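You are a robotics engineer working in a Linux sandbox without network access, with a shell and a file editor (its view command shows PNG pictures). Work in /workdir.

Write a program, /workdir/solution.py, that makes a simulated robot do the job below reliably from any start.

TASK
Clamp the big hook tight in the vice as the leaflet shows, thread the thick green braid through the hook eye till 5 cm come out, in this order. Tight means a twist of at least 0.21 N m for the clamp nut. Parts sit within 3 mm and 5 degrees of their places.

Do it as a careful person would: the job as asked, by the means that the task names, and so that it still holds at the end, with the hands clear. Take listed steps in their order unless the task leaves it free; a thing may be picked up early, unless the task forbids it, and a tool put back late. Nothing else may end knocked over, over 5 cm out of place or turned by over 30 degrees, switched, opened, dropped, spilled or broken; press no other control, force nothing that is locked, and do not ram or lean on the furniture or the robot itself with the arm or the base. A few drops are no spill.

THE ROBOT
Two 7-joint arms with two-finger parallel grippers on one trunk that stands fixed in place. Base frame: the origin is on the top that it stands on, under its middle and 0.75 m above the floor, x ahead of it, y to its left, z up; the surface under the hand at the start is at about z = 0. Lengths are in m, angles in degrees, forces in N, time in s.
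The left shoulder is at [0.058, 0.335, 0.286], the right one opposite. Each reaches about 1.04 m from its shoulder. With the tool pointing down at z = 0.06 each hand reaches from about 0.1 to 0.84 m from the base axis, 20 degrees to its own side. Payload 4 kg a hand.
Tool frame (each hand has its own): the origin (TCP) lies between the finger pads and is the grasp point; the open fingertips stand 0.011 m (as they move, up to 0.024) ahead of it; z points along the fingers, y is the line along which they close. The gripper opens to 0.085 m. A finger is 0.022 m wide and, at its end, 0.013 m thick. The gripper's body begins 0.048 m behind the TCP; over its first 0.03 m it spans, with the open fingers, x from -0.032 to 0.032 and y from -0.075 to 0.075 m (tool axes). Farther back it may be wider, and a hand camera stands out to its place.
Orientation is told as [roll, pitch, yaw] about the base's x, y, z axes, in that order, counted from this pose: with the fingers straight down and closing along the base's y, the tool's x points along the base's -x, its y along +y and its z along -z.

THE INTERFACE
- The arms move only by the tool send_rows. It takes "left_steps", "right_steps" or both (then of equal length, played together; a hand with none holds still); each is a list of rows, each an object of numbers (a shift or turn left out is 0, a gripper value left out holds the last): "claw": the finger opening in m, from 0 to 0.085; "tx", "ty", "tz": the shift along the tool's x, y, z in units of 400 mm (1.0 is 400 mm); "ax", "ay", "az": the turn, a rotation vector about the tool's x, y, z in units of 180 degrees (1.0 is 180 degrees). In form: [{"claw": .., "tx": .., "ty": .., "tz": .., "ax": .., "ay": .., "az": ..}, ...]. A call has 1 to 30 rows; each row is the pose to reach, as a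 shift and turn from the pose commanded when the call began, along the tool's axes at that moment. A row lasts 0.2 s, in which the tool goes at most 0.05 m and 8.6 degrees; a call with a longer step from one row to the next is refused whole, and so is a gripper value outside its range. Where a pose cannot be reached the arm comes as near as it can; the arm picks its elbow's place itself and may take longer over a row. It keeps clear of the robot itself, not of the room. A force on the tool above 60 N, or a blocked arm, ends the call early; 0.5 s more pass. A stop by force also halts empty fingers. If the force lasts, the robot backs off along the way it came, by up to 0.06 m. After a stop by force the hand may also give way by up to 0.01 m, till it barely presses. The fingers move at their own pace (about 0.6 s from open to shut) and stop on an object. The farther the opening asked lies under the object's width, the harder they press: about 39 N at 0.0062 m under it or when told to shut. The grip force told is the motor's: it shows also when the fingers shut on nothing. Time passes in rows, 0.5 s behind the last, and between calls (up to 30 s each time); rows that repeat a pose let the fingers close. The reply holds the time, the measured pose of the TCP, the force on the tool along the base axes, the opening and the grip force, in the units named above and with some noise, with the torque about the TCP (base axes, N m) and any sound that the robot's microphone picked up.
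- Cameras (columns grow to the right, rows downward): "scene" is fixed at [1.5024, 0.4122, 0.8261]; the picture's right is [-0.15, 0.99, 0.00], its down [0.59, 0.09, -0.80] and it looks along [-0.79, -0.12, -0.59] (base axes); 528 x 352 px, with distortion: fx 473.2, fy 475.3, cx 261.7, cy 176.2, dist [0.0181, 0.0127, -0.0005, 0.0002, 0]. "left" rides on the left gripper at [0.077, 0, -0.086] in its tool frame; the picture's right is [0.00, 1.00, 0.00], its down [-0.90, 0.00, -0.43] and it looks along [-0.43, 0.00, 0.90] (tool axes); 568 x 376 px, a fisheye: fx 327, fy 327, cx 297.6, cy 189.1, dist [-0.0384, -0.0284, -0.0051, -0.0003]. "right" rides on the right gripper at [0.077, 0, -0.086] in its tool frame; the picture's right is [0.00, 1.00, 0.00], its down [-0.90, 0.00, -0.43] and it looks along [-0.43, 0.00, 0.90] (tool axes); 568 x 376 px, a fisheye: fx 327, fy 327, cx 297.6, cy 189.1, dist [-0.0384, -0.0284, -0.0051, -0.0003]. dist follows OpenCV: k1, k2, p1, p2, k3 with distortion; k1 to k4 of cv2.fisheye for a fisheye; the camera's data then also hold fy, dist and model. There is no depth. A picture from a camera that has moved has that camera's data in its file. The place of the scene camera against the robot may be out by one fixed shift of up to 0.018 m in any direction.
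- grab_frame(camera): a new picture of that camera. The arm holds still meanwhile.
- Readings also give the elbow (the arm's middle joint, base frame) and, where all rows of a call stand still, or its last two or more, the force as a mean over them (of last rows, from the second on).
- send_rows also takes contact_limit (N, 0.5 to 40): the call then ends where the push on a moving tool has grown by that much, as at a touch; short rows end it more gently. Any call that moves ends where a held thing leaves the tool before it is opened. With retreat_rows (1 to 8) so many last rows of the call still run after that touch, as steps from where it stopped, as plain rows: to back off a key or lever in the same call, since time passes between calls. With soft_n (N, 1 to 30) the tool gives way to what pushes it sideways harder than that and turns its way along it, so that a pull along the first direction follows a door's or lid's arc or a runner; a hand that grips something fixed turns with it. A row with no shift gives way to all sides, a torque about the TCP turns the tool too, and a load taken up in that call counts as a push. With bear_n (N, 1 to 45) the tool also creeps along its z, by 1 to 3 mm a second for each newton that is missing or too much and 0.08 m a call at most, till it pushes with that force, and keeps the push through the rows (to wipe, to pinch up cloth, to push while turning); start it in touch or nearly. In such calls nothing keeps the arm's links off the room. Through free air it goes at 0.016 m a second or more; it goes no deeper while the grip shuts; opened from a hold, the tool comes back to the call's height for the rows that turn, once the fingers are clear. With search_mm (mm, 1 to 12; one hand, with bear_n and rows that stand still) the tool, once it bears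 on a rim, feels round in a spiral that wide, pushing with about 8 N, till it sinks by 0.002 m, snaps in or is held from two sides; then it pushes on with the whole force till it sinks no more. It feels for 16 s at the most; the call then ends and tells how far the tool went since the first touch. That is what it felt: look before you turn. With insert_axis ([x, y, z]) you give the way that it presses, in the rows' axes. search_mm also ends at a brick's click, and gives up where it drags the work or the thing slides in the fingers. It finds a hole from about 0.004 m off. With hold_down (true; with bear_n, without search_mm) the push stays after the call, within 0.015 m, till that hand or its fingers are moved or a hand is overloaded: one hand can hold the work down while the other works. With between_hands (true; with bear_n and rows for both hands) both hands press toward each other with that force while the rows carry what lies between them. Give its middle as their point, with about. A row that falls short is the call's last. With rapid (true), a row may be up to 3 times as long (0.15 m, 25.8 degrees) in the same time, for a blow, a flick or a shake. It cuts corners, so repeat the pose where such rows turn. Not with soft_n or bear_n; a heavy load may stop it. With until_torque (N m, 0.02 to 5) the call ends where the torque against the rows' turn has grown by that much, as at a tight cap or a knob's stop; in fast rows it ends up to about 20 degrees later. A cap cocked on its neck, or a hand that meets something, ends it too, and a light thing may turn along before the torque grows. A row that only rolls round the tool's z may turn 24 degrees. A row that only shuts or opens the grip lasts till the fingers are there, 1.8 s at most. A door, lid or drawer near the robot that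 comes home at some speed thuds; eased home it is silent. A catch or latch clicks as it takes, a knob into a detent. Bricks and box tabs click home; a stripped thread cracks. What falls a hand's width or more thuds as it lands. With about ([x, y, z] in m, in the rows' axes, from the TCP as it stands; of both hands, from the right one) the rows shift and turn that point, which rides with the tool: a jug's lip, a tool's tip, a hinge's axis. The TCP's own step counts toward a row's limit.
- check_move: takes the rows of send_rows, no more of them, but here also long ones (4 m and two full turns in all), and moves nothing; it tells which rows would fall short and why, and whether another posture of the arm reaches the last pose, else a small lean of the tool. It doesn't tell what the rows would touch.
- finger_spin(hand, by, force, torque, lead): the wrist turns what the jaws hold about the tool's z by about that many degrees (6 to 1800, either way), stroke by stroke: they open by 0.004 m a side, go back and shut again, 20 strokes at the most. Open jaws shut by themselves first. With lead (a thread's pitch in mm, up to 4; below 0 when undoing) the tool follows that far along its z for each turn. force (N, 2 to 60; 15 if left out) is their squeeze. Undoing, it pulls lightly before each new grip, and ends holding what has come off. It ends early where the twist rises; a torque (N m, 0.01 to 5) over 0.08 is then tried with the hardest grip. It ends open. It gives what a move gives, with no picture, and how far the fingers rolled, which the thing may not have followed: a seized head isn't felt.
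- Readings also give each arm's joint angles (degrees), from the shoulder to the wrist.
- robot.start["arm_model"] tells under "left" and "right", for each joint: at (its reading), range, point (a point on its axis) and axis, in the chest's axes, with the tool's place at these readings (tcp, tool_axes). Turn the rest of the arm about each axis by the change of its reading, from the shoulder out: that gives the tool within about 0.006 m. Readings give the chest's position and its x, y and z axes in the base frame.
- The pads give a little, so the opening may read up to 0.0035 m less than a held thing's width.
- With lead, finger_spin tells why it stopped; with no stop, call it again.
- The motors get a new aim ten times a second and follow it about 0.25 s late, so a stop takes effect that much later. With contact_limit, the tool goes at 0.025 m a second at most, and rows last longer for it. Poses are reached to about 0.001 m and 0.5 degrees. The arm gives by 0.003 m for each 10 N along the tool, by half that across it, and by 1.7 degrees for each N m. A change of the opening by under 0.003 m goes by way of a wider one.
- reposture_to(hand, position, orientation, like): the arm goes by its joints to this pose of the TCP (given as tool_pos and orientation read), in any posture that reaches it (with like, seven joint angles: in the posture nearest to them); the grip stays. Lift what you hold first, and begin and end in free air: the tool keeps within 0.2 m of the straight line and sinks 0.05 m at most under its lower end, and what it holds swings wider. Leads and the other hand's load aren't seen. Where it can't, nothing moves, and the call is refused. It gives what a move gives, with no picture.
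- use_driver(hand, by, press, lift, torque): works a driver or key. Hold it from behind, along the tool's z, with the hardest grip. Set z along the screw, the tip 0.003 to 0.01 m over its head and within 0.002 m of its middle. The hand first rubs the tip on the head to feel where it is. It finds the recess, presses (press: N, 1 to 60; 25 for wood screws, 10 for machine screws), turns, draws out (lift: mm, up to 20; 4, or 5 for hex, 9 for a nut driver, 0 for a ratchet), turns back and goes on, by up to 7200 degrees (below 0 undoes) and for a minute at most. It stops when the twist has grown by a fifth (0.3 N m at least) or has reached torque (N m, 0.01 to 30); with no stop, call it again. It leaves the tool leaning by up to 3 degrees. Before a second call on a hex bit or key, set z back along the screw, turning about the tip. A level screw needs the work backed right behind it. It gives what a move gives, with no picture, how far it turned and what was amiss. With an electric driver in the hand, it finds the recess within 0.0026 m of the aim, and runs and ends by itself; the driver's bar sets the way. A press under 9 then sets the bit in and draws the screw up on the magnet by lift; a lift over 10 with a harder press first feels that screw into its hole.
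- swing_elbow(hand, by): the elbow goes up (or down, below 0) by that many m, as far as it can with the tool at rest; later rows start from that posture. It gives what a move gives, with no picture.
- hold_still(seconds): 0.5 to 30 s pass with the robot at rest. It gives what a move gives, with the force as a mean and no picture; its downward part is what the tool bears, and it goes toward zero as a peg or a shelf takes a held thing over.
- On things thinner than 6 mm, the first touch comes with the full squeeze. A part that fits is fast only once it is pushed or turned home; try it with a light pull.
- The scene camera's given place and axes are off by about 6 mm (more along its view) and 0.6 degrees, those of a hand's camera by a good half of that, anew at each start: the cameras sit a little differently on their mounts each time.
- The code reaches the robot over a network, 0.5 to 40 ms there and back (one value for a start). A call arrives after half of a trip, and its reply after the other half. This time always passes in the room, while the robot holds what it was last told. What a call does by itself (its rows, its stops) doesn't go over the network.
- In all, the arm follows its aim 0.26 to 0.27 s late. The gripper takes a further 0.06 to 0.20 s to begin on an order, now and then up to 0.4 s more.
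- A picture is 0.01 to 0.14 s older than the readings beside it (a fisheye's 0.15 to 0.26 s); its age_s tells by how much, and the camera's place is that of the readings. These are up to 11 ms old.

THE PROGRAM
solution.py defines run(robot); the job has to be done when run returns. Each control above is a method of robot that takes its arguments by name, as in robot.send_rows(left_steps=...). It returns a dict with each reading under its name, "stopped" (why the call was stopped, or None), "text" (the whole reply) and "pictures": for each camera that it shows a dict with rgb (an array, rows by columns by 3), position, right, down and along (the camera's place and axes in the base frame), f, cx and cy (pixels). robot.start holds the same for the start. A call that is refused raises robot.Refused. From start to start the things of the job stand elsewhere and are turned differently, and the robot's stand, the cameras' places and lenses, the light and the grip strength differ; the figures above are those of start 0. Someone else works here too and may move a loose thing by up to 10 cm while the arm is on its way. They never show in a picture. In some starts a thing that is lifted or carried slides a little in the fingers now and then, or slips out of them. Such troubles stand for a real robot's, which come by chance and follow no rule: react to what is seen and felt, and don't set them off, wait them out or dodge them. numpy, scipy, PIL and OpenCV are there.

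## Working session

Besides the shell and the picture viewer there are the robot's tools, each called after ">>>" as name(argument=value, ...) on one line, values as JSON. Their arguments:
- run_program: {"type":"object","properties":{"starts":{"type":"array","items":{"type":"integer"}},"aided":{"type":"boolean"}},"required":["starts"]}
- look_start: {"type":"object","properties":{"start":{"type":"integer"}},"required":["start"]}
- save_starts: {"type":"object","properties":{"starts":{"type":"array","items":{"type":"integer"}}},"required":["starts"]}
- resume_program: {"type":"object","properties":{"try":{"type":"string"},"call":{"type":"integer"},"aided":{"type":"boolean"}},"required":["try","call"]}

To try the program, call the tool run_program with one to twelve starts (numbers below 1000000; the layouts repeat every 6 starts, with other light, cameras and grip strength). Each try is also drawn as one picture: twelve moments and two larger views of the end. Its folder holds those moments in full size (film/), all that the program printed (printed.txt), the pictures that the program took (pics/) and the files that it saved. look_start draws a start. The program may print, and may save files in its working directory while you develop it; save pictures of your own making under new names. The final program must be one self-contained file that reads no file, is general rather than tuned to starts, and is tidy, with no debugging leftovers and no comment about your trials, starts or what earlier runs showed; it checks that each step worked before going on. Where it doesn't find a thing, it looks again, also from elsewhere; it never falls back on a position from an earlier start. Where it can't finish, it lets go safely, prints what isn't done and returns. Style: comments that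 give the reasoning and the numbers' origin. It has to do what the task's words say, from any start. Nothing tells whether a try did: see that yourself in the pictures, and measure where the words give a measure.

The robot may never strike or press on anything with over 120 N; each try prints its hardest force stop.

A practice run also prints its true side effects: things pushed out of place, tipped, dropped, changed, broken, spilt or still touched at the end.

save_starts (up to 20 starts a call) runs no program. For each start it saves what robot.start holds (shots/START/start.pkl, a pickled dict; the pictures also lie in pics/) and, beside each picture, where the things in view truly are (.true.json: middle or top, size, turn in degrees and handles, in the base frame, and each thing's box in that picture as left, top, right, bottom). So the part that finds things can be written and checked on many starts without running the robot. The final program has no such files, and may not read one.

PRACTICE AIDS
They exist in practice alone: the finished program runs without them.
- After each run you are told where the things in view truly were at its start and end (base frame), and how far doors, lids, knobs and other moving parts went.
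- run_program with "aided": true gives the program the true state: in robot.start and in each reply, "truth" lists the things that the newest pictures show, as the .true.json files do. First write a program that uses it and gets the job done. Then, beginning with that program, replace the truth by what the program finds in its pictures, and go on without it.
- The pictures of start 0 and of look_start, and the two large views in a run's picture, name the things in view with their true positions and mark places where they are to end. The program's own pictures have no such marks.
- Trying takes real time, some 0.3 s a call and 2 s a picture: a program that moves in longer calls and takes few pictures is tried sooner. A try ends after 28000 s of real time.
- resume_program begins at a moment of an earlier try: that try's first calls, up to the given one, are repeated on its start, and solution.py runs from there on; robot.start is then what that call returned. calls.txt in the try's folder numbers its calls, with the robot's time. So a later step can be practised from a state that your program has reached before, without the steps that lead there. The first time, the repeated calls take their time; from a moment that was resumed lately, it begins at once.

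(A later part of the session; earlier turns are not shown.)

View /workdir/v/a.png

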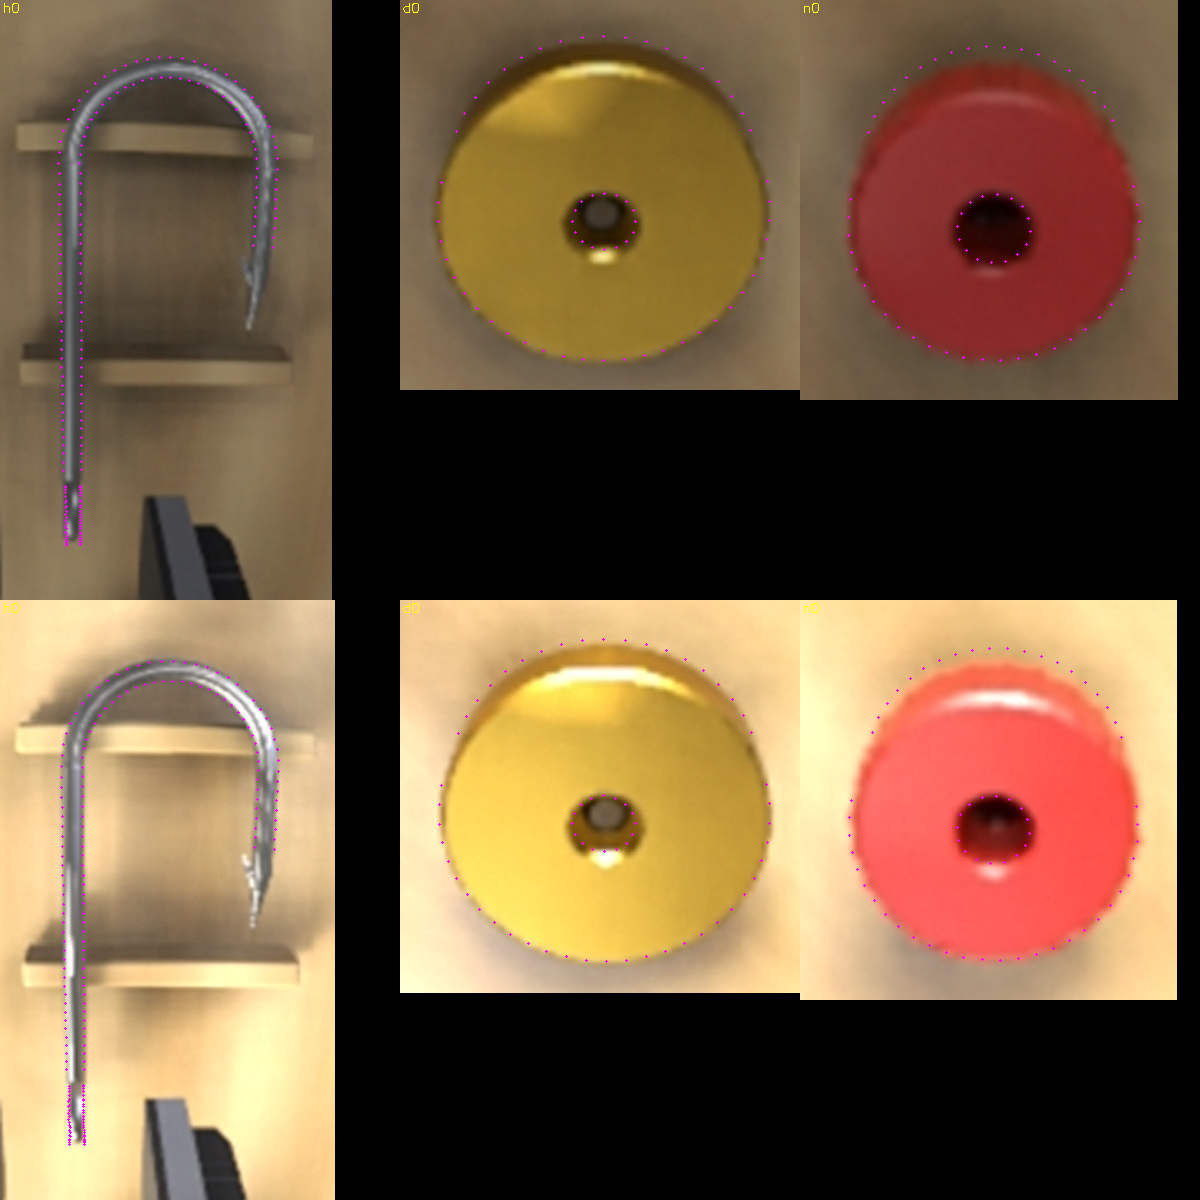

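```bash
cd /workdir; ls; ls parts dev runs; cat parts/a_head.py; cat parts/b_vision.py
```

```text
dev
parts
pics
runs
shots
solution.py
start0
v
dev:
cal0.pkl
cals.pkl
clear.py
e1.py
e10.py
e2.py
e3.py
e4.py
e5.py
e6.py
e7.py
e8.py
e9.py
geo.py
lib0.py
mont.py
obs.pkl
off.py
t1.py
t2.py
t3.py
t4.py
t5.py
t6.py
t7.py
t8.py

parts:
a_head.py
b_vision.py
c_find.py

runs:
002_start0
003_start0
004_start0
005_start0
006_start0
007_start0
008_start0
008_start1
008_start2
008_start3
008_start4
008_start5
009_start0
009_start6
010_start0
011_start1
012_start1
013_start12
013_start13
013_start14
013_start15
013_start16
013_start17
013_start18
013_start19
"""Clamp the big hook in the tying vice, then thread the green braid through its eye.

The left hand lays the hook round the vice's boss, puts disc and nut on the stud, spins the
nut tight and pushes the braid's tip through the eye; the right hand pulls the braid on.
Every place comes from the hand cameras.  Lengths are in m, angles in degrees.
"""
import cv2
import numpy as np
from scipy.optimize import least_squares
from scipy.spatial.transform import Rotation

X, Y, Z = np.eye(3)
MM = 0.001


class Trouble(Exception):
    """A step that cannot be finished."""


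# ---------------------------------------------------------------- geometry

def unit(vector):
    return vector / np.maximum(np.linalg.norm(vector, axis=-1, keepdims=True), 1e-12)


def turn(axis, degrees):
    return Rotation.from_rotvec(unit(np.asarray(axis, float)) * np.radians(degrees)).as_matrix()


def bearing(vector):
    return float(np.degrees(np.arctan2(vector[1], vector[0])))


def angle_between(a, b):
    return float(np.degrees(np.arccos(np.clip(unit(a) @ unit(b), -1, 1))))


class Pose:
    """A frame: its origin and its axes (the columns of rot)."""

    def __init__(self, pos, rot=None):
        self.pos = np.array(pos, float)
        self.rot = np.eye(3) if rot is None else np.array(rot, float)

    def __call__(self, points):
        """Points of this frame, told in the outer frame."""
        return np.asarray(points) @ self.rot.T + self.pos

    def __matmul__(self, other):
        return Pose(self(other.pos), self.rot @ other.rot)

    def inverse(self):
        return Pose(-self.rot.T @ self.pos, self.rot.T)

    def shifted(self, by):
        return Pose(self.pos + by, self.rot)

    def nudged(self, step):
        """Shifted by step[:3] and turned by the rotation vector step[3:6], in its own axes."""
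        return self @ Pose(step[:3], Rotation.from_rotvec(step[3:6]).as_matrix())

    @property
    def yaw(self):
        return bearing(self.rot[:, 0])


def holding(point, at, rot):
    """The pose with axes rot whose own point `point` lies at the place `at`."""
    return Pose(at - rot @ point, rot)


FINGERS_DOWN = np.diag([-1.0, 1.0, -1.0])       # the tool's axes at orientation [0, 0, 0]


def facing(heading, lean=0.0):
    """Tool axes, fingers down, with the camera on the side `heading` of the hand.

    A positive lean swings the fingertips toward the camera's side.
    """
    return turn(Z, heading - 180) @ turn(Y, lean) @ FINGERS_DOWN


# ---------------------------------------------------------------- pictures

# Colours are differences of logarithms, which a change of brightness leaves alone.
# Typical values: nut red 0.9 (wood 0.2), brass yellow 0.9 (wood 0.35), vice blue 0.6
# (table 0.1), braid green 0.3 (all else below 0.05).  ANY stands for any change of colour.
RED, YELLOW, BLUE, GREEN, DARK, ANY = range(6)


class View:
    """A fisheye picture and the way between its pixels and the base frame."""

    def __init__(self, picture, tool, mount):
        """mount is the camera's pose in the tool's frame."""
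        self.rgb = np.asarray(picture["rgb"], np.uint8)
        self.tool, self.camera = tool, tool @ mount
        self.focal = np.array([picture["f"], picture["fy"]])
        self.centre = np.array([picture["cx"], picture["cy"]])
        self.lens = np.r_[np.asarray(picture["dist"])[3::-1], 1.0]
        self.smooth = cv2.GaussianBlur(self.rgb.astype(np.float32), (0, 0), 0.6)
        self.light = 2 * cv2.GaussianBlur(self.smooth.mean(axis=2), (0, 0), 8) + 30
        # 8 grey levels are added so that the grain of dark pixels does not pass for colour.
        r, g, b = np.moveaxis(np.log(self.smooth + 8), -1, 0)
        self.colours = np.dstack([r - g, g - b, b - r, np.minimum(g - r, g - b + 0.1), -(r + g) / 2])

    def project(self, points):
        """Pixels of base-frame points; far outside the picture for those beyond the lens."""
        local = (np.asarray(points) - self.camera.pos) @ self.camera.rot
        off_axis = np.arctan2(np.linalg.norm(local[..., :2], axis=-1), local[..., 2])
        radius = np.where(off_axis < 1.2, off_axis * np.polyval(self.lens, off_axis ** 2), 9.0)
        return unit(local[..., :2]) * radius[..., None] * self.focal + self.centre

    def own_rays(self, pixels):
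        flat = (np.asarray(pixels, float) - self.centre) / self.focal
        radius = np.linalg.norm(flat, axis=-1, keepdims=True)
        off_axis = radius
        for _ in range(12):
            off_axis = radius / np.polyval(self.lens, np.minimum(off_axis, 1.2) ** 2)
        return np.concatenate([unit(flat) * np.sin(off_axis), np.cos(off_axis)], axis=-1)

    def rays(self, pixels):
        return self.own_rays(pixels) @ self.camera.rot.T

    def at_height(self, pixels, z):
        rays = self.rays(pixels)
        return self.camera.pos + rays * (z - self.camera.pos[2]) / rays[..., 2:]

    def sees(self, pixels):
        return np.all((pixels > 2) & (pixels < np.array(self.rgb.shape[1::-1]) - 3), axis=-1)

    @staticmethod
    def sample(image, pixels):
        """Values of an image (of up to four layers) at a grid of pixels."""
        grid = np.atleast_3d(pixels).astype(np.float32) if pixels.ndim == 3 else pixels[None].astype(np.float32)
        values = cv2.remap(image, grid, None, cv2.INTER_LINEAR, borderMode=cv2.BORDER_REPLICATE)
        return values if pixels.ndim == 3 else values[0]

    def colour_at(self, colour, points):
        return self.sample(self.colours[..., colour], self.project(points))


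class Plan:
    """A picture redrawn as a map of the plane at height z, one pixel to the mm."""

    def __init__(self, view, z, half=0.25):
        middle = view.at_height(view.centre, z)
        self.corner = middle - half * (X + Y)
        steps = np.arange(int(2 * half / MM))
        self.view = view
        self.pixels = view.project(self.place(np.dstack(np.meshgrid(steps, steps))))
        self.seen = view.sees(self.pixels)

    def place(self, cells):
        cells = np.asarray(cells, float)
        return self.corner + MM * (cells[..., :1] * X + cells[..., 1:] * Y)

    def layer(self, image):
        return self.view.sample(image, self.pixels)

    def blobs(self, colour, level, least, most):
        """Bounding rectangles (middle, sides, angle) of the patches of a colour, by area in mm^2."""
        mask = (self.layer(self.view.colours[..., colour]) > level) & self.seen
        mask = cv2.morphologyEx(mask.astype(np.uint8), cv2.MORPH_OPEN, np.ones((3, 3), np.uint8))
        outlines, _ = cv2.findContours(mask, cv2.RETR_EXTERNAL, cv2.CHAIN_APPROX_SIMPLE)
        boxes = [cv2.minAreaRect(o) for o in outlines if least < cv2.contourArea(o) < most]
        return [(self.place(middle), np.array(sides) * MM, angle) for middle, sides, angle in boxes]


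# ---------------------------------------------------------------- camera mounts

def told_camera(picture):
    axes = np.array([picture["right"], picture["down"], picture["along"]]).T
    return Pose(picture["position"], Rotation.from_matrix(axes).as_matrix())


def find_mount(views, told):
    """How a camera really sits on its hand, starting from the told mount.

    The two rays to a feature seen in two pictures must meet.  Returns the mount under which
    they meet best, and how many features then agree within a pixel.
    """
    sift = cv2.SIFT_create(contrastThreshold=0.02, enable_precise_upscale=True)
    found = [sift.detectAndCompute(cv2.cvtColor(v.rgb, cv2.COLOR_RGB2GRAY), None) for v in views]
    rays = [v.own_rays([k.pt for k in keys]) if keys else None for v, (keys, _) in zip(views, found)]
    pairs = []
    for i, (keys, looks) in enumerate(found):
        for j in range(i):
            if len(keys) < 2 or len(found[j][0]) < 2:
                continue
            for best, second in cv2.BFMatcher().knnMatch(looks, found[j][1], k=2):
                # Large features shift with the point of view, so only small ones count.
                if best.distance < 0.75 * second.distance and keys[best.queryIdx].size < 8:
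                    pairs.append((i, j, rays[i][best.queryIdx], rays[j][best.trainIdx]))
    if len(pairs) < 50:
        return told, 0
    first, second, own_a, own_b = (np.array(column) for column in zip(*pairs))

    def misses(error):
        """For each pair the gap between the rays in pixels, and whether it is worth using."""
        cameras = [v.tool @ told.nudged(error) for v in views]
        places, axes = np.array([c.pos for c in cameras]), np.array([c.rot for c in cameras])
        a, b = np.einsum("nij,nj->ni", axes[first], own_a), np.einsum("nij,nj->ni", axes[second], own_b)
        base, across = places[second] - places[first], np.cross(a, b)
        sine = np.maximum(np.linalg.norm(across, axis=1), 1e-6)
        ranges = np.array([np.sum(np.cross(base, ray) * across, 1) for ray in (b, a)]) / sine ** 2
        gap = np.sum(base * across, 1) / sine / np.maximum(np.hypot(*ranges), 1e-6) * views[0].focal[0]
        # Nearer than 0.14 m are only the robot's own fingers; beyond 0.8 m is the room.
        return gap, (ranges.min(0) > 0.14) & (ranges.max(0) < 0.8) & (sine > 0.1)

    usual = np.r_[[4 * MM] * 3, [np.radians(0.35)] * 3]      # the mounts' stated error
    error = np.zeros(6)
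    for gate, grain in ((14, 2.0), (3, 0.5), (1, 0.3)):
        gap, usable = misses(error)
        use = usable & (np.abs(gap) < gate)
        error = least_squares(lambda e: np.r_[misses(e)[0][use], 0.3 * e / usual], error,
                              loss="cauchy", f_scale=grain, x_scale=usual).x
    return told.nudged(error), int(use.sum())


# ---------------------------------------------------------------- shapes

# Each shape is a function of the camera's place in the part's own frame.  It returns points
# of the part's outline, the outward direction there, and the colour that falls off outward.
# All sizes were measured on the parts.

def circle(radius, z, count=48):
    angles = np.linspace(0, 2 * np.pi, count, endpoint=False)
    outward = np.c_[np.cos(angles), np.sin(angles), np.zeros(count)]
    return outward * radius + z * Z, outward


def joined(*pieces):
    return (np.vstack([p[0] for p in pieces]), np.vstack([p[1] for p in pieces]),
            np.concatenate([np.full(len(p[0]), p[2]) for p in pieces]))


def wire_outline(line, radius, eye, colour=ANY):
    tangent = unit(np.gradient(line, axis=0))
    side = unit(np.cross(tangent, line - eye))
    return np.vstack([line + radius * side, line - radius * side]), np.vstack([side, -side]), colour


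# The vice's frame: origin on the table under the stud, x along the hook's shank toward its eye.
BASE_MIDDLE, BASE_HALF, BASE_TOP = 35.3 * MM, np.array([75 * MM, 47.5 * MM]), 12 * MM
PLATE_TOP, BOSS_TOP, STUD_TOP, BOSS_RADIUS = 76 * MM, 79 * MM, 106 * MM, 16 * MM


def base_shape(eye):
    pieces = []
    for outward, along in ((X, Y), (-X, Y), (Y, X), (-Y, X)):
        reach, length = BASE_HALF @ np.abs(outward[:2]), BASE_HALF @ along[:2] - 5 * MM
        edge = BASE_MIDDLE * X + reach * outward + np.linspace(-length, length, int(length / 0.002))[:, None] * along
        wall_seen = (eye - edge[0]) @ outward > 0
        pieces.append((edge + (0 if wall_seen else BASE_TOP) * Z, np.tile(outward, (len(edge), 1)), BLUE))
    return joined(*pieces)


class Round:
    """Disc or nut.  Its frame has the origin in the middle of its foot and z up its bore."""

    def __init__(self, name, radius, height, bore, colour):
        self.name, self.radius, self.height, self.bore, self.colour = name, radius, height, bore, colour

    def __call__(self, eye):
        rim, outward = circle(self.radius, self.height)
        wall_seen = np.sum((eye - rim) * outward, axis=1) > 0
        rim[wall_seen, 2] = 0
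        return joined((rim, outward, self.colour), (*circle(self.bore, self.height, 16), DARK))


DISC = Round("clamp disc", 24 * MM, 12 * MM, 4.5 * MM, YELLOW)
NUT = Round("clamp nut", 16 * MM, 19 * MM, 4 * MM, RED)

# The hook's frame: origin in the middle of the bend, x along the shank, z up when it lies as
# the leaflet shows.  The eye stands upright, so its axis is y.
BEND, WIRE = 19.3 * MM, 2 * MM
EYE = np.array([78 * MM, -BEND, 0])
EYE_RING, EYE_WIRE = 6.65 * MM, 1.65 * MM


def hook_line(shank_end):
    """The wire's middle line from the barb round the bend to a place on the shank."""
    arc = np.radians(np.arange(90, 270, 6))
    point, shank = np.arange(0.016, 0.001, -0.002), np.arange(0, shank_end, 0.002)
    return np.vstack([point[:, None] * X + BEND * Y, BEND * np.c_[np.cos(arc), np.sin(arc), 0 * arc],
                      shank[:, None] * X - BEND * Y])


def ring_line():
    arc = np.radians(np.arange(-150, 151, 12))
    return EYE + EYE_RING * np.c_[np.cos(arc), 0 * arc, np.sin(arc)]


def hook_shape(eye, colour=ANY):
    return joined(wire_outline(hook_line(0.068), WIRE, eye, colour), wire_outline(ring_line(), EYE_WIRE, eye, colour))


def hook_on_wood_shape(eye):
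    """Steel is bluer than wood, which tells its edges from those of rests and shadows."""
    return hook_shape(eye, BLUE)


def held_hook_shape(eye):
    """The part of the hook that stands out of the fingers."""
    return joined(wire_outline(hook_line(0.046), WIRE, eye))


def eye_shape(eye):
    """The part of the hook that stands out of the vice."""
    shank = np.arange(0.044, 0.068, 0.002)[:, None] * X - BEND * Y
    return joined(wire_outline(shank, WIRE, eye), wire_outline(ring_line(), EYE_WIRE, eye))


# ---------------------------------------------------------------- fitting a shape

def edge_profiles(view, shape, pose, offsets):
    """How strong an edge is at each offset (pixels) across each point of the outline.

    Also returns how far each point moves outward, in pixels, for each of the pose's six
    freedoms and for a shift of the camera along its view.
    """
    points, outward, colours = shape(pose.inverse()(view.camera.pos))
    pixels = view.project(pose(points))
    normal = unit(view.project(pose(points + 0.1 * MM * outward)) - pixels)
    small = 1e-5
    moved = [pose.nudged(small * step)(points) for step in np.eye(6)]
    moved.append(pose(points) - small * view.camera.rot[:, 2])
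    slopes = np.array([np.sum((view.project(m) - pixels) * normal, axis=1) / small for m in moved]).T

    def drop(image, span):
        inner, outer = (pixels[:, None] + (offsets[None, :, None] + d) * normal[:, None] for d in (-span, span))
        return view.sample(image, inner) - view.sample(image, outer)

    # The plain values tell where an edge is; the colours, which smear it, only whose it is.
    strength = np.linalg.norm(drop(view.smooth, 1), axis=-1) / view.sample(view.light, pixels)[:, None]
    for colour in set(colours) - {ANY}:
        rows = colours == colour
        strength[rows] *= np.clip(drop(view.colours[..., colour], 2.5)[rows] / 0.2, 0, 1)
    seen = view.sees(pixels)
    return strength[seen], slopes[seen], len(points)


def fit_shape(views, shape, guess, shift, tilt=(0, 0, 0), depth=0.0):
    """Move a shape onto the edges in the pictures.

    shift (mm), tilt (degrees) and depth (mm, of the cameras along their view) tell how far
    the guess may be off.  Returns the pose, the share of its outline that lies on edges, and
    the depth correction.  Many trial poses are scored first, so that clutter cannot capture
    the fit; least squares on the nearest edges then finishes it.
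    """
    spread = np.r_[np.broadcast_to(shift, 3) * MM, np.radians(tilt), depth * MM]
    offsets = np.arange(-40, 40.01, 0.5)
    random = np.random.default_rng(0)
    told = [v.camera for v in views]
    total, share = np.zeros(7), 0.0
    for width in (1.0, 0.4, 0.15, 0, 0, 0):
        pose = guess.nudged(spread * total)
        for view, camera in zip(views, told):
            view.camera = camera.shifted(camera.rot[:, 2] * spread[6] * total[6])
        parts = [edge_profiles(v, shape, pose, offsets) for v in views]
        strength, slopes = np.vstack([p[0] for p in parts]), np.vstack([p[1] for p in parts]) * spread
        if len(strength) < 10:
            break
        rows = np.arange(len(strength))
        if width:
            # An edge counts fully from a step of 0.25; wide searches see it blurred.
            votes = cv2.GaussianBlur(np.tanh(strength / 0.25), (0, 0), sigmaX=0.1 + 3 * width, sigmaY=0.01)
            steps = np.vstack([np.zeros(7), random.uniform(-width, width, (4000, 7)) * (spread > 0)])
            cells = np.clip(np.rint((steps @ slopes.T - offsets[0]) / 0.5), 0, len(offsets) - 1).astype(int)
            score = votes[rows, cells].mean(axis=1) - 0.01 * np.sum((total + steps) ** 2, axis=1)
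            total = total + steps[np.argmax(score)]
        else:
            near = np.abs(offsets) <= 2
            local = strength[:, near]
            peak = local.argmax(axis=1)
            on_edge = (peak > 0) & (peak < local.shape[1] - 1) & (local.max(axis=1) > 0.07)
            left, top, right = (local[rows, np.clip(peak + d, 0, local.shape[1] - 1)] for d in (-1, 0, 1))
            miss = offsets[near][peak] + 0.25 * (right - left) / np.maximum(2 * top - left - right, 1e-6)
            weight = on_edge * np.tanh(top / 0.25) / (1 + (miss / 0.8) ** 2)
            total = total + np.linalg.solve((slopes.T * weight) @ slopes + np.eye(7),
                                            (slopes.T * weight) @ miss - total)
            share = float(np.sum(on_edge & (np.abs(miss) < 1.2))) / sum(p[2] for p in parts)
    for view, camera in zip(views, told):
        view.camera = camera
    return guess.nudged(spread * total), share, spread[6] * total[6]
```

```bash
cd /workdir; cat parts/c_find.py; cat dev/lib0.py; cat dev/off.py; cat dev/e10.py
```

```text
# ---------------------------------------------------------------- finding the things

BOARD_TOP, REST_TOP = 9 * MM, 21 * MM       # the parts board, and the rests that stand on it


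def find_vice(views):
    """The vice's frame from pictures taken high above it, or None."""
    best, best_share = None, 0.4
    for view in views:
        for middle, sides, angle in Plan(view, BASE_TOP, 0.3).blobs(BLUE, 0.4, 4000, 22000):
            for yaw in angle + np.arange(0, 360, 90):
                guess = holding(BASE_MIDDLE * X + BASE_TOP * Z, middle, turn(Z, yaw))
                pose, share, _ = fit_shape(views, base_shape, guess, (20, 20, 0), (0, 0, 10))
                # The base looks alike both ways round; the grey head stands on one end only.
                head = pose(circle(22 * MM, PLATE_TOP)[0])
                free = pose(circle(10 * MM, BASE_TOP)[0] + 0.09 * X)
                blue = [np.median([v.colour_at(BLUE, spot) for v in views]) for spot in (head, free)]
                if share > best_share and blue[0] < 0.3 < blue[1]:
                    best, best_share = pose, share
    return best


def find_round(view, part):
    """Guesses of where the disc or the nut lies on board or table, the likeliest first."""
    guesses = []
    face = np.pi * (part.radius / MM) ** 2
    for middle, sides, _ in Plan(view, BOARD_TOP + part.height).blobs(part.colour, 0.62, 0.6 * face, 2.2 * face):
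        if 0.8 < sides.min() / (2 * part.radius) < 1.25:
            pose, share, _ = fit_shape([view], part, Pose(middle - part.height * Z), (10, 10, 0))
            pose, share, _ = fit_shape([view], part, pose, (5, 5, 10))
            if share > 0.5:
                guesses.append((share, pose))
    return [pose for _, pose in sorted(guesses, key=lambda g: -g[0])]


def steel_map(plan):
    """Where a thin thing is greyer than the wood or paint round it, or lighter than the table."""
    flat = plan.layer(plan.view.rgb)
    here, around = np.log(flat + 8.0), np.log(cv2.medianBlur(flat, 15) + 8.0)
    tint_here, tint_around = np.abs(here[..., 0] - here[..., 2]), np.abs(around[..., 0] - around[..., 2])
    greyer = (tint_around - tint_here) / 0.25
    lighter = (here - around).min(axis=2) / 0.6 * (tint_around < 0.25) * (tint_here < 0.25)
    braid = cv2.dilate((plan.layer(plan.view.colours[..., GREEN]) > 0.08).astype(np.uint8), np.ones((5, 5)))
    return (np.clip(np.maximum(greyer, lighter), 0, 1) * plan.seen * (braid == 0)).astype(np.float32)


def lying_hook_shape(view, pose):
    return hook_on_wood_shape if np.median(view.colour_at(BLUE, pose(circle(0.03, 0)[0]))) < -0.2 else hook_shape


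def find_hook(view):
    """Guesses of where the hook lies with the right side up, the likeliest first.

    A drawing of the hook is turned and slid over the steel map, at the height of the rests
    and at that of a hook that has fallen.
    """
    line = np.vstack([hook_line(EYE[0] + EYE_RING), np.arange(0.018, 0.028, 0.002)[:, None] * X + BEND * Y])
    middle = (line.max(axis=0) + line.min(axis=0)) / 2
    guesses = []
    for z in (REST_TOP + WIRE, 8 * MM):
        plan = Plan(view, z, 0.22)
        steel = steel_map(plan)
        matches = []
        for yaw in range(0, 360, 4):
            drawing = np.zeros((135, 135), np.float32)
            for cell in np.rint((line - middle) @ turn(Z, yaw).T / MM + 67).astype(int):
                drawing[cell[1], cell[0]] += 1 / len(line)
            drawing = cv2.GaussianBlur(drawing, (0, 0), 1.2) - cv2.GaussianBlur(drawing, (0, 0), 5)
            _, score, _, cell = cv2.minMaxLoc(cv2.filter2D(steel, -1, drawing))
            matches.append((score, yaw, cell))
        score, yaw, cell = max(matches)
        guess = holding(middle, plan.place(cell), turn(Z, yaw))
        pose, share, _ = fit_shape([view], lying_hook_shape(view, guess), guess, (4, 4, 6), (0, 3, 4))
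        #DBG
        if score > 0.22 and share > 0.45:
            guesses.append((score, pose))
    return [pose for _, pose in sorted(guesses, key=lambda g: -g[0])]


import numpy as np, cv2, pickle, time
from scipy.spatial.transform import Rotation as Rot
R0 = np.diag([-1.0, 1.0, -1.0])
def rot(axis, deg):
    axis=np.asarray(axis,float)
    return Rot.from_rotvec(axis/np.linalg.norm(axis)*np.radians(deg)).as_matrix()
def from_rpy(rpy): return Rot.from_euler('xyz', rpy, degrees=True).as_matrix() @ R0
def to_rpy(R): return Rot.from_matrix(R @ R0.T).as_euler('xyz', degrees=True)
def down(yaw, tilt=0.0):
    # tilt>0: fingers lean toward the look direction
    return rot([0,0,1],yaw) @ rot([0,1,0],-tilt) @ R0
CAM=np.array([0.077,0,-0.086]); ALONG=np.array([-0.43,0,0.903])
def view_pose(target,yaw,dist,tilt=0.0):
    R=down(yaw,tilt)
    return np.asarray(target)-R@(CAM+ALONG*dist), R
class Arm:
    def __init__(s, robot, side, st):
        s.r=robot; s.side=side; s.st=st
        s.model=robot.start.get('arm_model',{}).get(side)
    def g(s,k): return s.st['last'][s.side+'_'+k]
    @property
    def p(s): return np.array(s.g('tool_pos'))
    @property
    def R(s): return from_rpy(s.g('orientation'))
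    @property
    def q(s): return np.array(s.g('joint angles'))
    def note(s,rep,tag=''):
        s.st['last']=rep
        print(tag,s.side,'t',rep['clock'],'p',s.g('tool_pos'),'o',s.g('orientation'),'F',s.g('contact_force'),'T',s.g('wrist_torque'),'w',s.g('width'),s.g('grasp_force'),'q',s.g('joint angles'),'stop',rep['stopped'],list(rep.get('pictures',{})))
        return rep
    def rows(s,rows,**k):
        return s.note(s.r.send_rows(**{s.side+'_steps':rows},**k),'rows')
    def move(s,p,R=None,claw=None,step=0.04,turn=8.0,**k):
        R0_=s.R; R=R0_ if R is None else R
        d=R0_.T@(np.asarray(p)-s.p); w=Rot.from_matrix(R0_.T@R).as_rotvec()
        n=int(max(1,np.ceil(np.linalg.norm(d)/step),np.ceil(np.degrees(np.linalg.norm(w))/turn)))
        if n>30:
            f=28/n
            s.move(s.p+R0_@d*f,R0_@Rot.from_rotvec(w*f).as_matrix(),claw,step,turn,**k)
            return s.move(p,R,claw,step,turn,**k)
        rows=[]
        for i in range(1,n+1):
            a=d*i/n/0.4; b=w*i/n/np.pi
            r=dict(tx=a[0],ty=a[1],tz=a[2],ax=b[0],ay=b[1],az=b[2])
            if claw is not None: r['claw']=claw
            rows.append({k_:float(v) for k_,v in r.items()})
        return s.rows(rows,**k)
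    def grip(s,w): return s.rows([{'claw':float(w)}])
    def repo(s,p,R,like=None):
        k={} if like is None else {'like':[float(x) for x in like]}
        return s.note(s.r.reposture_to(hand=s.side,position=[float(x) for x in p],orientation=[float(x) for x in to_rpy(R)],**k),'repo')
    def pic(s,name=None,cam=None):
        cam=cam or s.side
        s.note(s.r.hold_still(seconds=0.6),'still')
        rep=s.r.grab_frame(camera=cam)
        pic=dict(rep['pictures'][cam]); 
        src=rep if s.side+'_tool_pos' in rep else s.st['last']
        pic['p']=np.array(src[s.side+'_tool_pos']); pic['R']=from_rpy(src[s.side+'_orientation']); pic['width']=src[s.side+'_width']
        pic['truth']=rep.get('truth')
        if name: pickle.dump(pic,open(name+'.pkl','wb'))
        return pic
def truth(rep,name):
    for t in rep['truth']:
        if t['name']==name: return t
def _fine(s,p,R,tol=0.0004,n=4):
    for i in range(n):
        e=np.asarray(p)-s.p; w=Rot.from_matrix(s.R.T@R).as_rotvec()
        if np.linalg.norm(e)<tol and np.degrees(np.linalg.norm(w))<0.35: break
        d=s.R.T@e/0.4; w=w/np.pi
        s.rows([dict(zip(('tx','ty','tz','ax','ay','az'),[float(x) for x in np.r_[d,w]]))]*3)
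Arm.fine=_fine
Z=np.array([0,0,1.])
def uv(deg):
    a=np.radians(deg); return np.array([np.cos(a),np.sin(a),0]),np.array([-np.sin(a),np.cos(a),0])

MODEL={'left': {'at': [-16.54, 26.02, 25.23, 83.01, -11.27, 73.4, -137.25], 'range': [[-175.0, 175.0], [-126.0, 126.0], [-175.0, 175.0], [2.0, 145.0], [-175.0, 175.0], [-117.0, 117.0], [-175.0, 175.0]], 'point': [[0.06, 0.33, -0.1283], [0.0585, 0.3352, 0.0], [0.1451, 0.3675, 0.1891], [0.2376, 0.389, 0.377], [0.3883, 0.5197, 0.3165], [0.4631, 0.5885, 0.2863], [0.4634, 0.5884, 0.1189]], 'axis': [[0.0, 0.0, -1.0], [-0.2846, 0.9586, 0.0], [0.4205, 0.1248, 0.8987], [-0.6247, 0.7581, 0.187], [0.7042, 0.6505, -0.2845], [-0.6786, 0.7345, -0.0004], [0.0012, 0.0006, -1.0]], 'slides': [False, False, False, False, False, False, False], 'tcp': [0.4635, 0.5885, -0.0232], 'tool_axes': [[-1.0, 0.0003, -0.0011], [0.0003, 1.0, 0.0006], [0.0012, 0.0006, -1.0]]}, 'right': {'at': [49.54, 25.43, 1.1, 82.66, -0.5, 71.91, 131.61], 'range': [[-175.0, 175.0], [-126.0, 126.0], [-175.0, 175.0], [2.0, 145.0], [-175.0, 175.0], [-117.0, 117.0], [-175.0, 175.0]], 'point': [[0.06, -0.33, -0.1283], [0.0641, -0.3335, 0.0], [0.1276, -0.2689, 0.19], [0.1814, -0.196, 0.38], [0.3082, -0.0436, 0.3153], [0.375, 0.0318, 0.2824], [0.3748, 0.032, 0.1149]], 'axis': [[0.0, 0.0, 1.0], [-0.7608, 0.649, 0.0], [-0.2786, -0.3267, -0.9031], [-0.7494, 0.662, -0.0082], [-0.6313, -0.7108, 0.3103], [-0.7477, 0.6641, 0.0], [-0.0002, -0.0002, 1.0]], 'slides': [False, False, False, False, False, False, False], 'tcp': [0.3749, 0.032, -0.0271], 'tool_axes': [[-1.0, 0.0001, -0.0002], [0.0001, 1.0, 0.0002], [0.0002, 0.0002, -1.0]]}}
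def fk(m,q):
    R=np.eye(3); t=np.zeros(3); A=[];P=[]
    for a,p,d in zip(np.array(m['axis']),np.array(m['point']),np.asarray(q)-m['at']):
        A.append(R@a); P.append(R@p+t)
        r=rot(a,d); t=R@(p-r@p)+t; R=R@r
    p=R@m['tcp']+t; A=np.array(A)
    return p+[0,0,0.2859], R@np.array(m['tool_axes']).T, np.vstack([np.cross(A,p-np.array(P)).T,A.T])
def track(m,q,poses):
    q=np.array(q,float); worst=1e9; lim=np.array(m['range'])
    for p,R in poses:
        for _ in range(4):
            p1,R1,J=fk(m,q); e=np.r_[p-p1,Rot.from_matrix(R@R1.T).as_rotvec()]
            q=q+np.degrees(J.T@np.linalg.solve(J@J.T+1e-4*np.eye(6),e))
        worst=min(worst,(q-lim[:,0]).min(),(lim[:,1]-q).min())
    return q,worst
def line(p0,Ra,p1,Rb,extra,step,turn):
    D=Ra.T@Rb; ax=np.cross([0,0,1.],D[:,2]); n=np.linalg.norm(ax)
    sw=ax/n*np.arctan2(n,D[2,2]) if n>1e-9 else np.zeros(3)
    T=Rot.from_rotvec(sw).as_matrix().T@D; tw=np.arctan2(T[1,0],T[0,0])+extra*2*np.pi
    n=int(max(1,np.ceil(np.linalg.norm(p1-p0)/step),np.ceil(np.degrees(np.hypot(np.linalg.norm(sw),tw))/turn)))
    return [(p0+(p1-p0)*f,Ra@Rot.from_rotvec(sw*f).as_matrix()@rot([0,0,1],np.degrees(tw*f))) for f in np.arange(1,n+1)/n]
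def _move(s,p,R=None,claw=None,step=0.04,turn=8.0,**k):
    m=s.model or MODEL[s.side]; R=s.R if R is None else R; p=np.asarray(p,float)
    best=None
    for extra in (0,-1,1):
        ps=line(s.p,s.R,p,R,extra,step,turn); q,w=track(m,s.q,ps)
        if best is None or abs(q[6])<best[0]: best=(abs(q[6]),ps)
        if abs(q[6])<165: break
    ps=best[1]; pa,Ra=s.p,s.R
    for i in range(0,len(ps),20):
        rows=[]
        for pp,RR in ps[i:i+20]:
            a=Ra.T@(pp-pa)/0.4; b=Rot.from_matrix(Ra.T@RR).as_rotvec()/np.pi
            r=dict(zip(('tx','ty','tz','ax','ay','az'),[float(x) for x in np.r_[a,b]]))
            if claw is not None: r['claw']=claw
            rows.append(r)
        rep=s.rows(rows,**k); pa,Ra=pp,RR
        if rep['stopped']: break
    return rep
Arm.move=_move

KEYS={0: [0.4639, 0.5884, 0.2626], 1: [0.4391, 0.4402, 0.3033], 2: [0.4666, 0.5335, 0.3527], 3: [0.4421, 0.4448, 0.3485], 4: [0.416, 0.4128, 0.2754], 5: [0.4033, 0.5349, 0.3222], 6: [0.4302, 0.4562, 0.3423], 7: [0.4882, 0.5438, 0.275], 8: [0.4345, 0.4525, 0.3198], 9: [0.4881, 0.4809, 0.2817], 10: [0.4405, 0.5384, 0.3416], 11: [0.433, 0.5995, 0.2809]}
def which(robot):
    return min(KEYS,key=lambda k:np.linalg.norm(np.array(KEYS[k])-robot.start['left_tool_pos']))
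import sys,pickle,time
sys.path.insert(0,'dev')
exec(open('parts/a_head.py').read()+open('parts/b_vision.py').read())
import os
if os.path.exists('parts/c_find.py'): exec(open('parts/c_find.py').read())
np.set_printoptions(precision=2,suppress=True,linewidth=200)
def V(run,n,mount=None):
    p=pickle.load(open(f'runs/{run}/{n}.pkl','rb')); tool=Pose(p['p'],p['R']); mount=mount or tool.inverse()@told_camera(p); v=View(p,tool,mount); v.mount=mount; v.truth=p['truth']; v.name=n; return v
def TR(v,name):
    for t in v.truth:
        if t['name']==name: return t
def overlay(v,shape,pose,sc=3,pad=25,size=None):
    P,N,C=shape(pose.inverse()(v.camera.pos)); px=v.project(pose(P)); px=px[v.sees(px)]
    if not len(px): return np.zeros((10,10,3),np.uint8)
    a=np.maximum(px.min(0)-pad,0).astype(int); b=(px.max(0)+pad).astype(int)
    im=v.rgb[a[1]:b[1],a[0]:b[0],::-1]
    if size: sc=size/max(im.shape[:2])
    im=cv2.resize(np.ascontiguousarray(im),None,fx=sc,fy=sc,interpolation=cv2.INTER_CUBIC)
    for q in (px-a+0.5)*sc-0.5: cv2.circle(im,tuple(np.rint(q).astype(int).tolist()),1,(255,0,255),-1)
    cv2.putText(im,getattr(v,'name',''),(2,12),0,0.45,(0,255,255),1)
    return im
def sheet(ims,cols,out='v/a.png'):
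    h=max(i.shape[0] for i in ims); w=max(i.shape[1] for i in ims)
    ims=[cv2.copyMakeBorder(i,0,h-i.shape[0],0,w-i.shape[1],0) for i in ims]
    while len(ims)%cols: ims.append(np.zeros_like(ims[0]))
    cv2.imwrite(out,np.vstack([np.hstack(ims[i:i+cols]) for i in range(0,len(ims),cols)]))
def run(robot):
    st={'last':robot.start}; L=Arm(robot,'left',st); Rr=Arm(robot,'right',st)
    log=open('log.txt','w')
    def quiet(rep,tag=''):
        st['last']=rep
        print(tag,rep['clock'],*[rep[s+'_'+k] for s in('left','right') for k in('tool_pos','orientation','contact_force','width','grasp_force','joint angles')],rep['stopped'],'|',rep['text'][-60:] if 'sound' in rep['text'] or 'heard' in rep['text'] else '',file=log)
        if rep['stopped'] and 'touch' not in rep['stopped']: print(rep['clock'],rep['stopped'][:80])
        return rep
    L.note=quiet; Rr.note=quiet
    def T(n,rep=robot.start): return truth(rep,n)
    u,v=uv(45); stud=np.array([0.495,0.177,0])-0.0353*u; head=stud+0.08*Z
    Rr.move([0.4,-0.25,0.33],down(-60))
    L.move([0.55,0.42,0.34],down(-20)); p0=L.pic('o0')
    L.move([0.60,0.25,0.32],down(-110)); p1=L.pic('o1')
    V=[(-50,-20),(-95,0),(-135,-25),(-180,10),(-225,25),(-225,-10),(-275,25)]
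    for i,(y,t) in enumerate(V): L.move(*view_pose(head,y,0.21,t)); L.pic(f'c{i}')
    L.move([0.6,0.4,0.3],down(-275))
    Rr.move([0.5,0.0,0.28],down(-60))
    for i,(y,t) in enumerate(V): Rr.move(*view_pose(head,y,0.21,t)); Rr.pic(f'k{i}')
    Rr.move([0.5,-0.15,0.28],down(-225))
    def where(n,name):
        p=L.pic(name); t=T(n,p)
        if t is None: print(name,'unseen'); return
        print(name,np.round(L.R.T@(np.array(t['centre'])-L.p),4),t.get('yaw'),t.get('tilt'),L.g('width'),L.g('grasp_force'),file=log); return t
    L.move([0.62,0.33,0.22],down(-315)); hk=where('big hook','o2'); hu,hv=uv(hk['yaw']); bend=np.array(hk['centre'])-0.0325*hu+0.0005*hv
    g=bend+0.062*hu-0.0193*hv; g[2]=0.039; R=down(hk['yaw']-360)
    L.move(g+0.045*Z,R,claw=0.025); where('big hook','h0')
    L.move(g,R,step=0.015); L.fine(g,R,n=1); L.grip(0)
    L.move(g+0.04*Z,R,step=0.02); where('big hook','h1'); L.move(g+0.11*Z,R,step=0.02)
    R=down(45-360); g=stud+0.062*u-0.0193*v+(0.077+0.016)*Z
    L.move(g+0.05*Z,R,step=0.03); where('big hook','h2')
    L.move(g+0.015*Z,R,step=0.01); L.fine(g+0.015*Z,R,n=1); where('big hook','h3')
    L.move(g-0.004*Z,R,step=0.002,contact_limit=4); L.grip(0.02); L.move(g+0.05*Z,R,step=0.02); t=where('big hook','h4'); print('hook',t and t['centre'])
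    for n,k,R,claw,zt,top,deep in (('clamp disc','d',down(-180),0.07,0.032,0.129,0.032),('clamp nut','n',down(-175,-9),0.055,0.0365,0.1335,0.02)):
        L.move([0.7,0.35,0.2],R,claw=claw); t=where(n,k+'f')
        g=np.array(t['centre']); g[2]=zt-0.0235; g-=R[:,2]*0.0235
        L.move(g+0.045*Z,R); where(n,k+'0'); L.move(g,R,step=0.015); L.fine(g,R,n=1); L.grip(0)
        L.move(g+0.04*Z,R,step=0.02); where(n,k+'1'); L.move(g+0.13*Z,R,step=0.02)
        g=stud+(top-0.0235)*Z-R[:,2]*0.0235
        L.move(g+0.03*Z,R,step=0.03); where(n,k+'2'); L.move(g+0.004*Z,R,step=0.01); L.fine(g+0.004*Z,R,n=2); where(n,k+'3')
        L.move(g-deep*Z,R,step=0.003,contact_limit=4); z=L.p[2]
        L.grip(claw-0.005); L.move(g+0.04*Z,R,step=0.02); t=where(n,k+'4'); print(n,z,t and t['centre'])
    E=np.array([0.5378,0.1932,0.078])
    L.move(*view_pose(E,-225,0.18,25)); L.pic('e0'); L.move(*view_pose(E,-135,0.17,0)); L.pic('e1')
    R=down(hk['yaw']-180); L.move([0.68,0.42,0.2],R,claw=0.012); p=L.pic('bf')
    tip=np.array(max(T('thick green braid',p)['corners'],key=lambda c:c[0]))
    g=tip-0.035*hu; g[2]=0.0115+0.024
    L.move(g+0.04*Z,R); L.pic('b0'); L.move(g,R,step=0.015); L.fine(g,R,n=1); L.grip(0); L.pic('b1')
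    L.move(g+0.11*Z,R,step=0.02); L.pic('b2')
    RL=rot(v,10)@down(-225,-20); exit_=np.array([0.011,0,0.016])
    L.move(E+0.05*v+0.05*Z-RL@exit_,RL,step=0.025); L.move(E+0.034*v+0.02*Z-RL@exit_,RL,step=0.02)
    RR=rot(Z,-10)@rot(v,-20)@rot(u,60)@down(-225)
    RS=rot(Z,-40)@rot(u,45)@down(-225); p=E+0.02*v+0.02*Z-RS@(CAM+ALONG*0.22)
    Rr.move(p+0.03*Z-0.04*v,RS,claw=0.085); Rr.move(p,RS); L.pic('l0'); Rr.pic('r0')
    L.move(L.p-0.02*Z,RL,step=0.01); L.pic('l1'); p=Rr.pic('r1'); print(T('thick green braid',p)['corners'])
    Rr.move(E-0.06*v-RR@[-0.006,0,0.024],RR); Rr.pic('r2')
```

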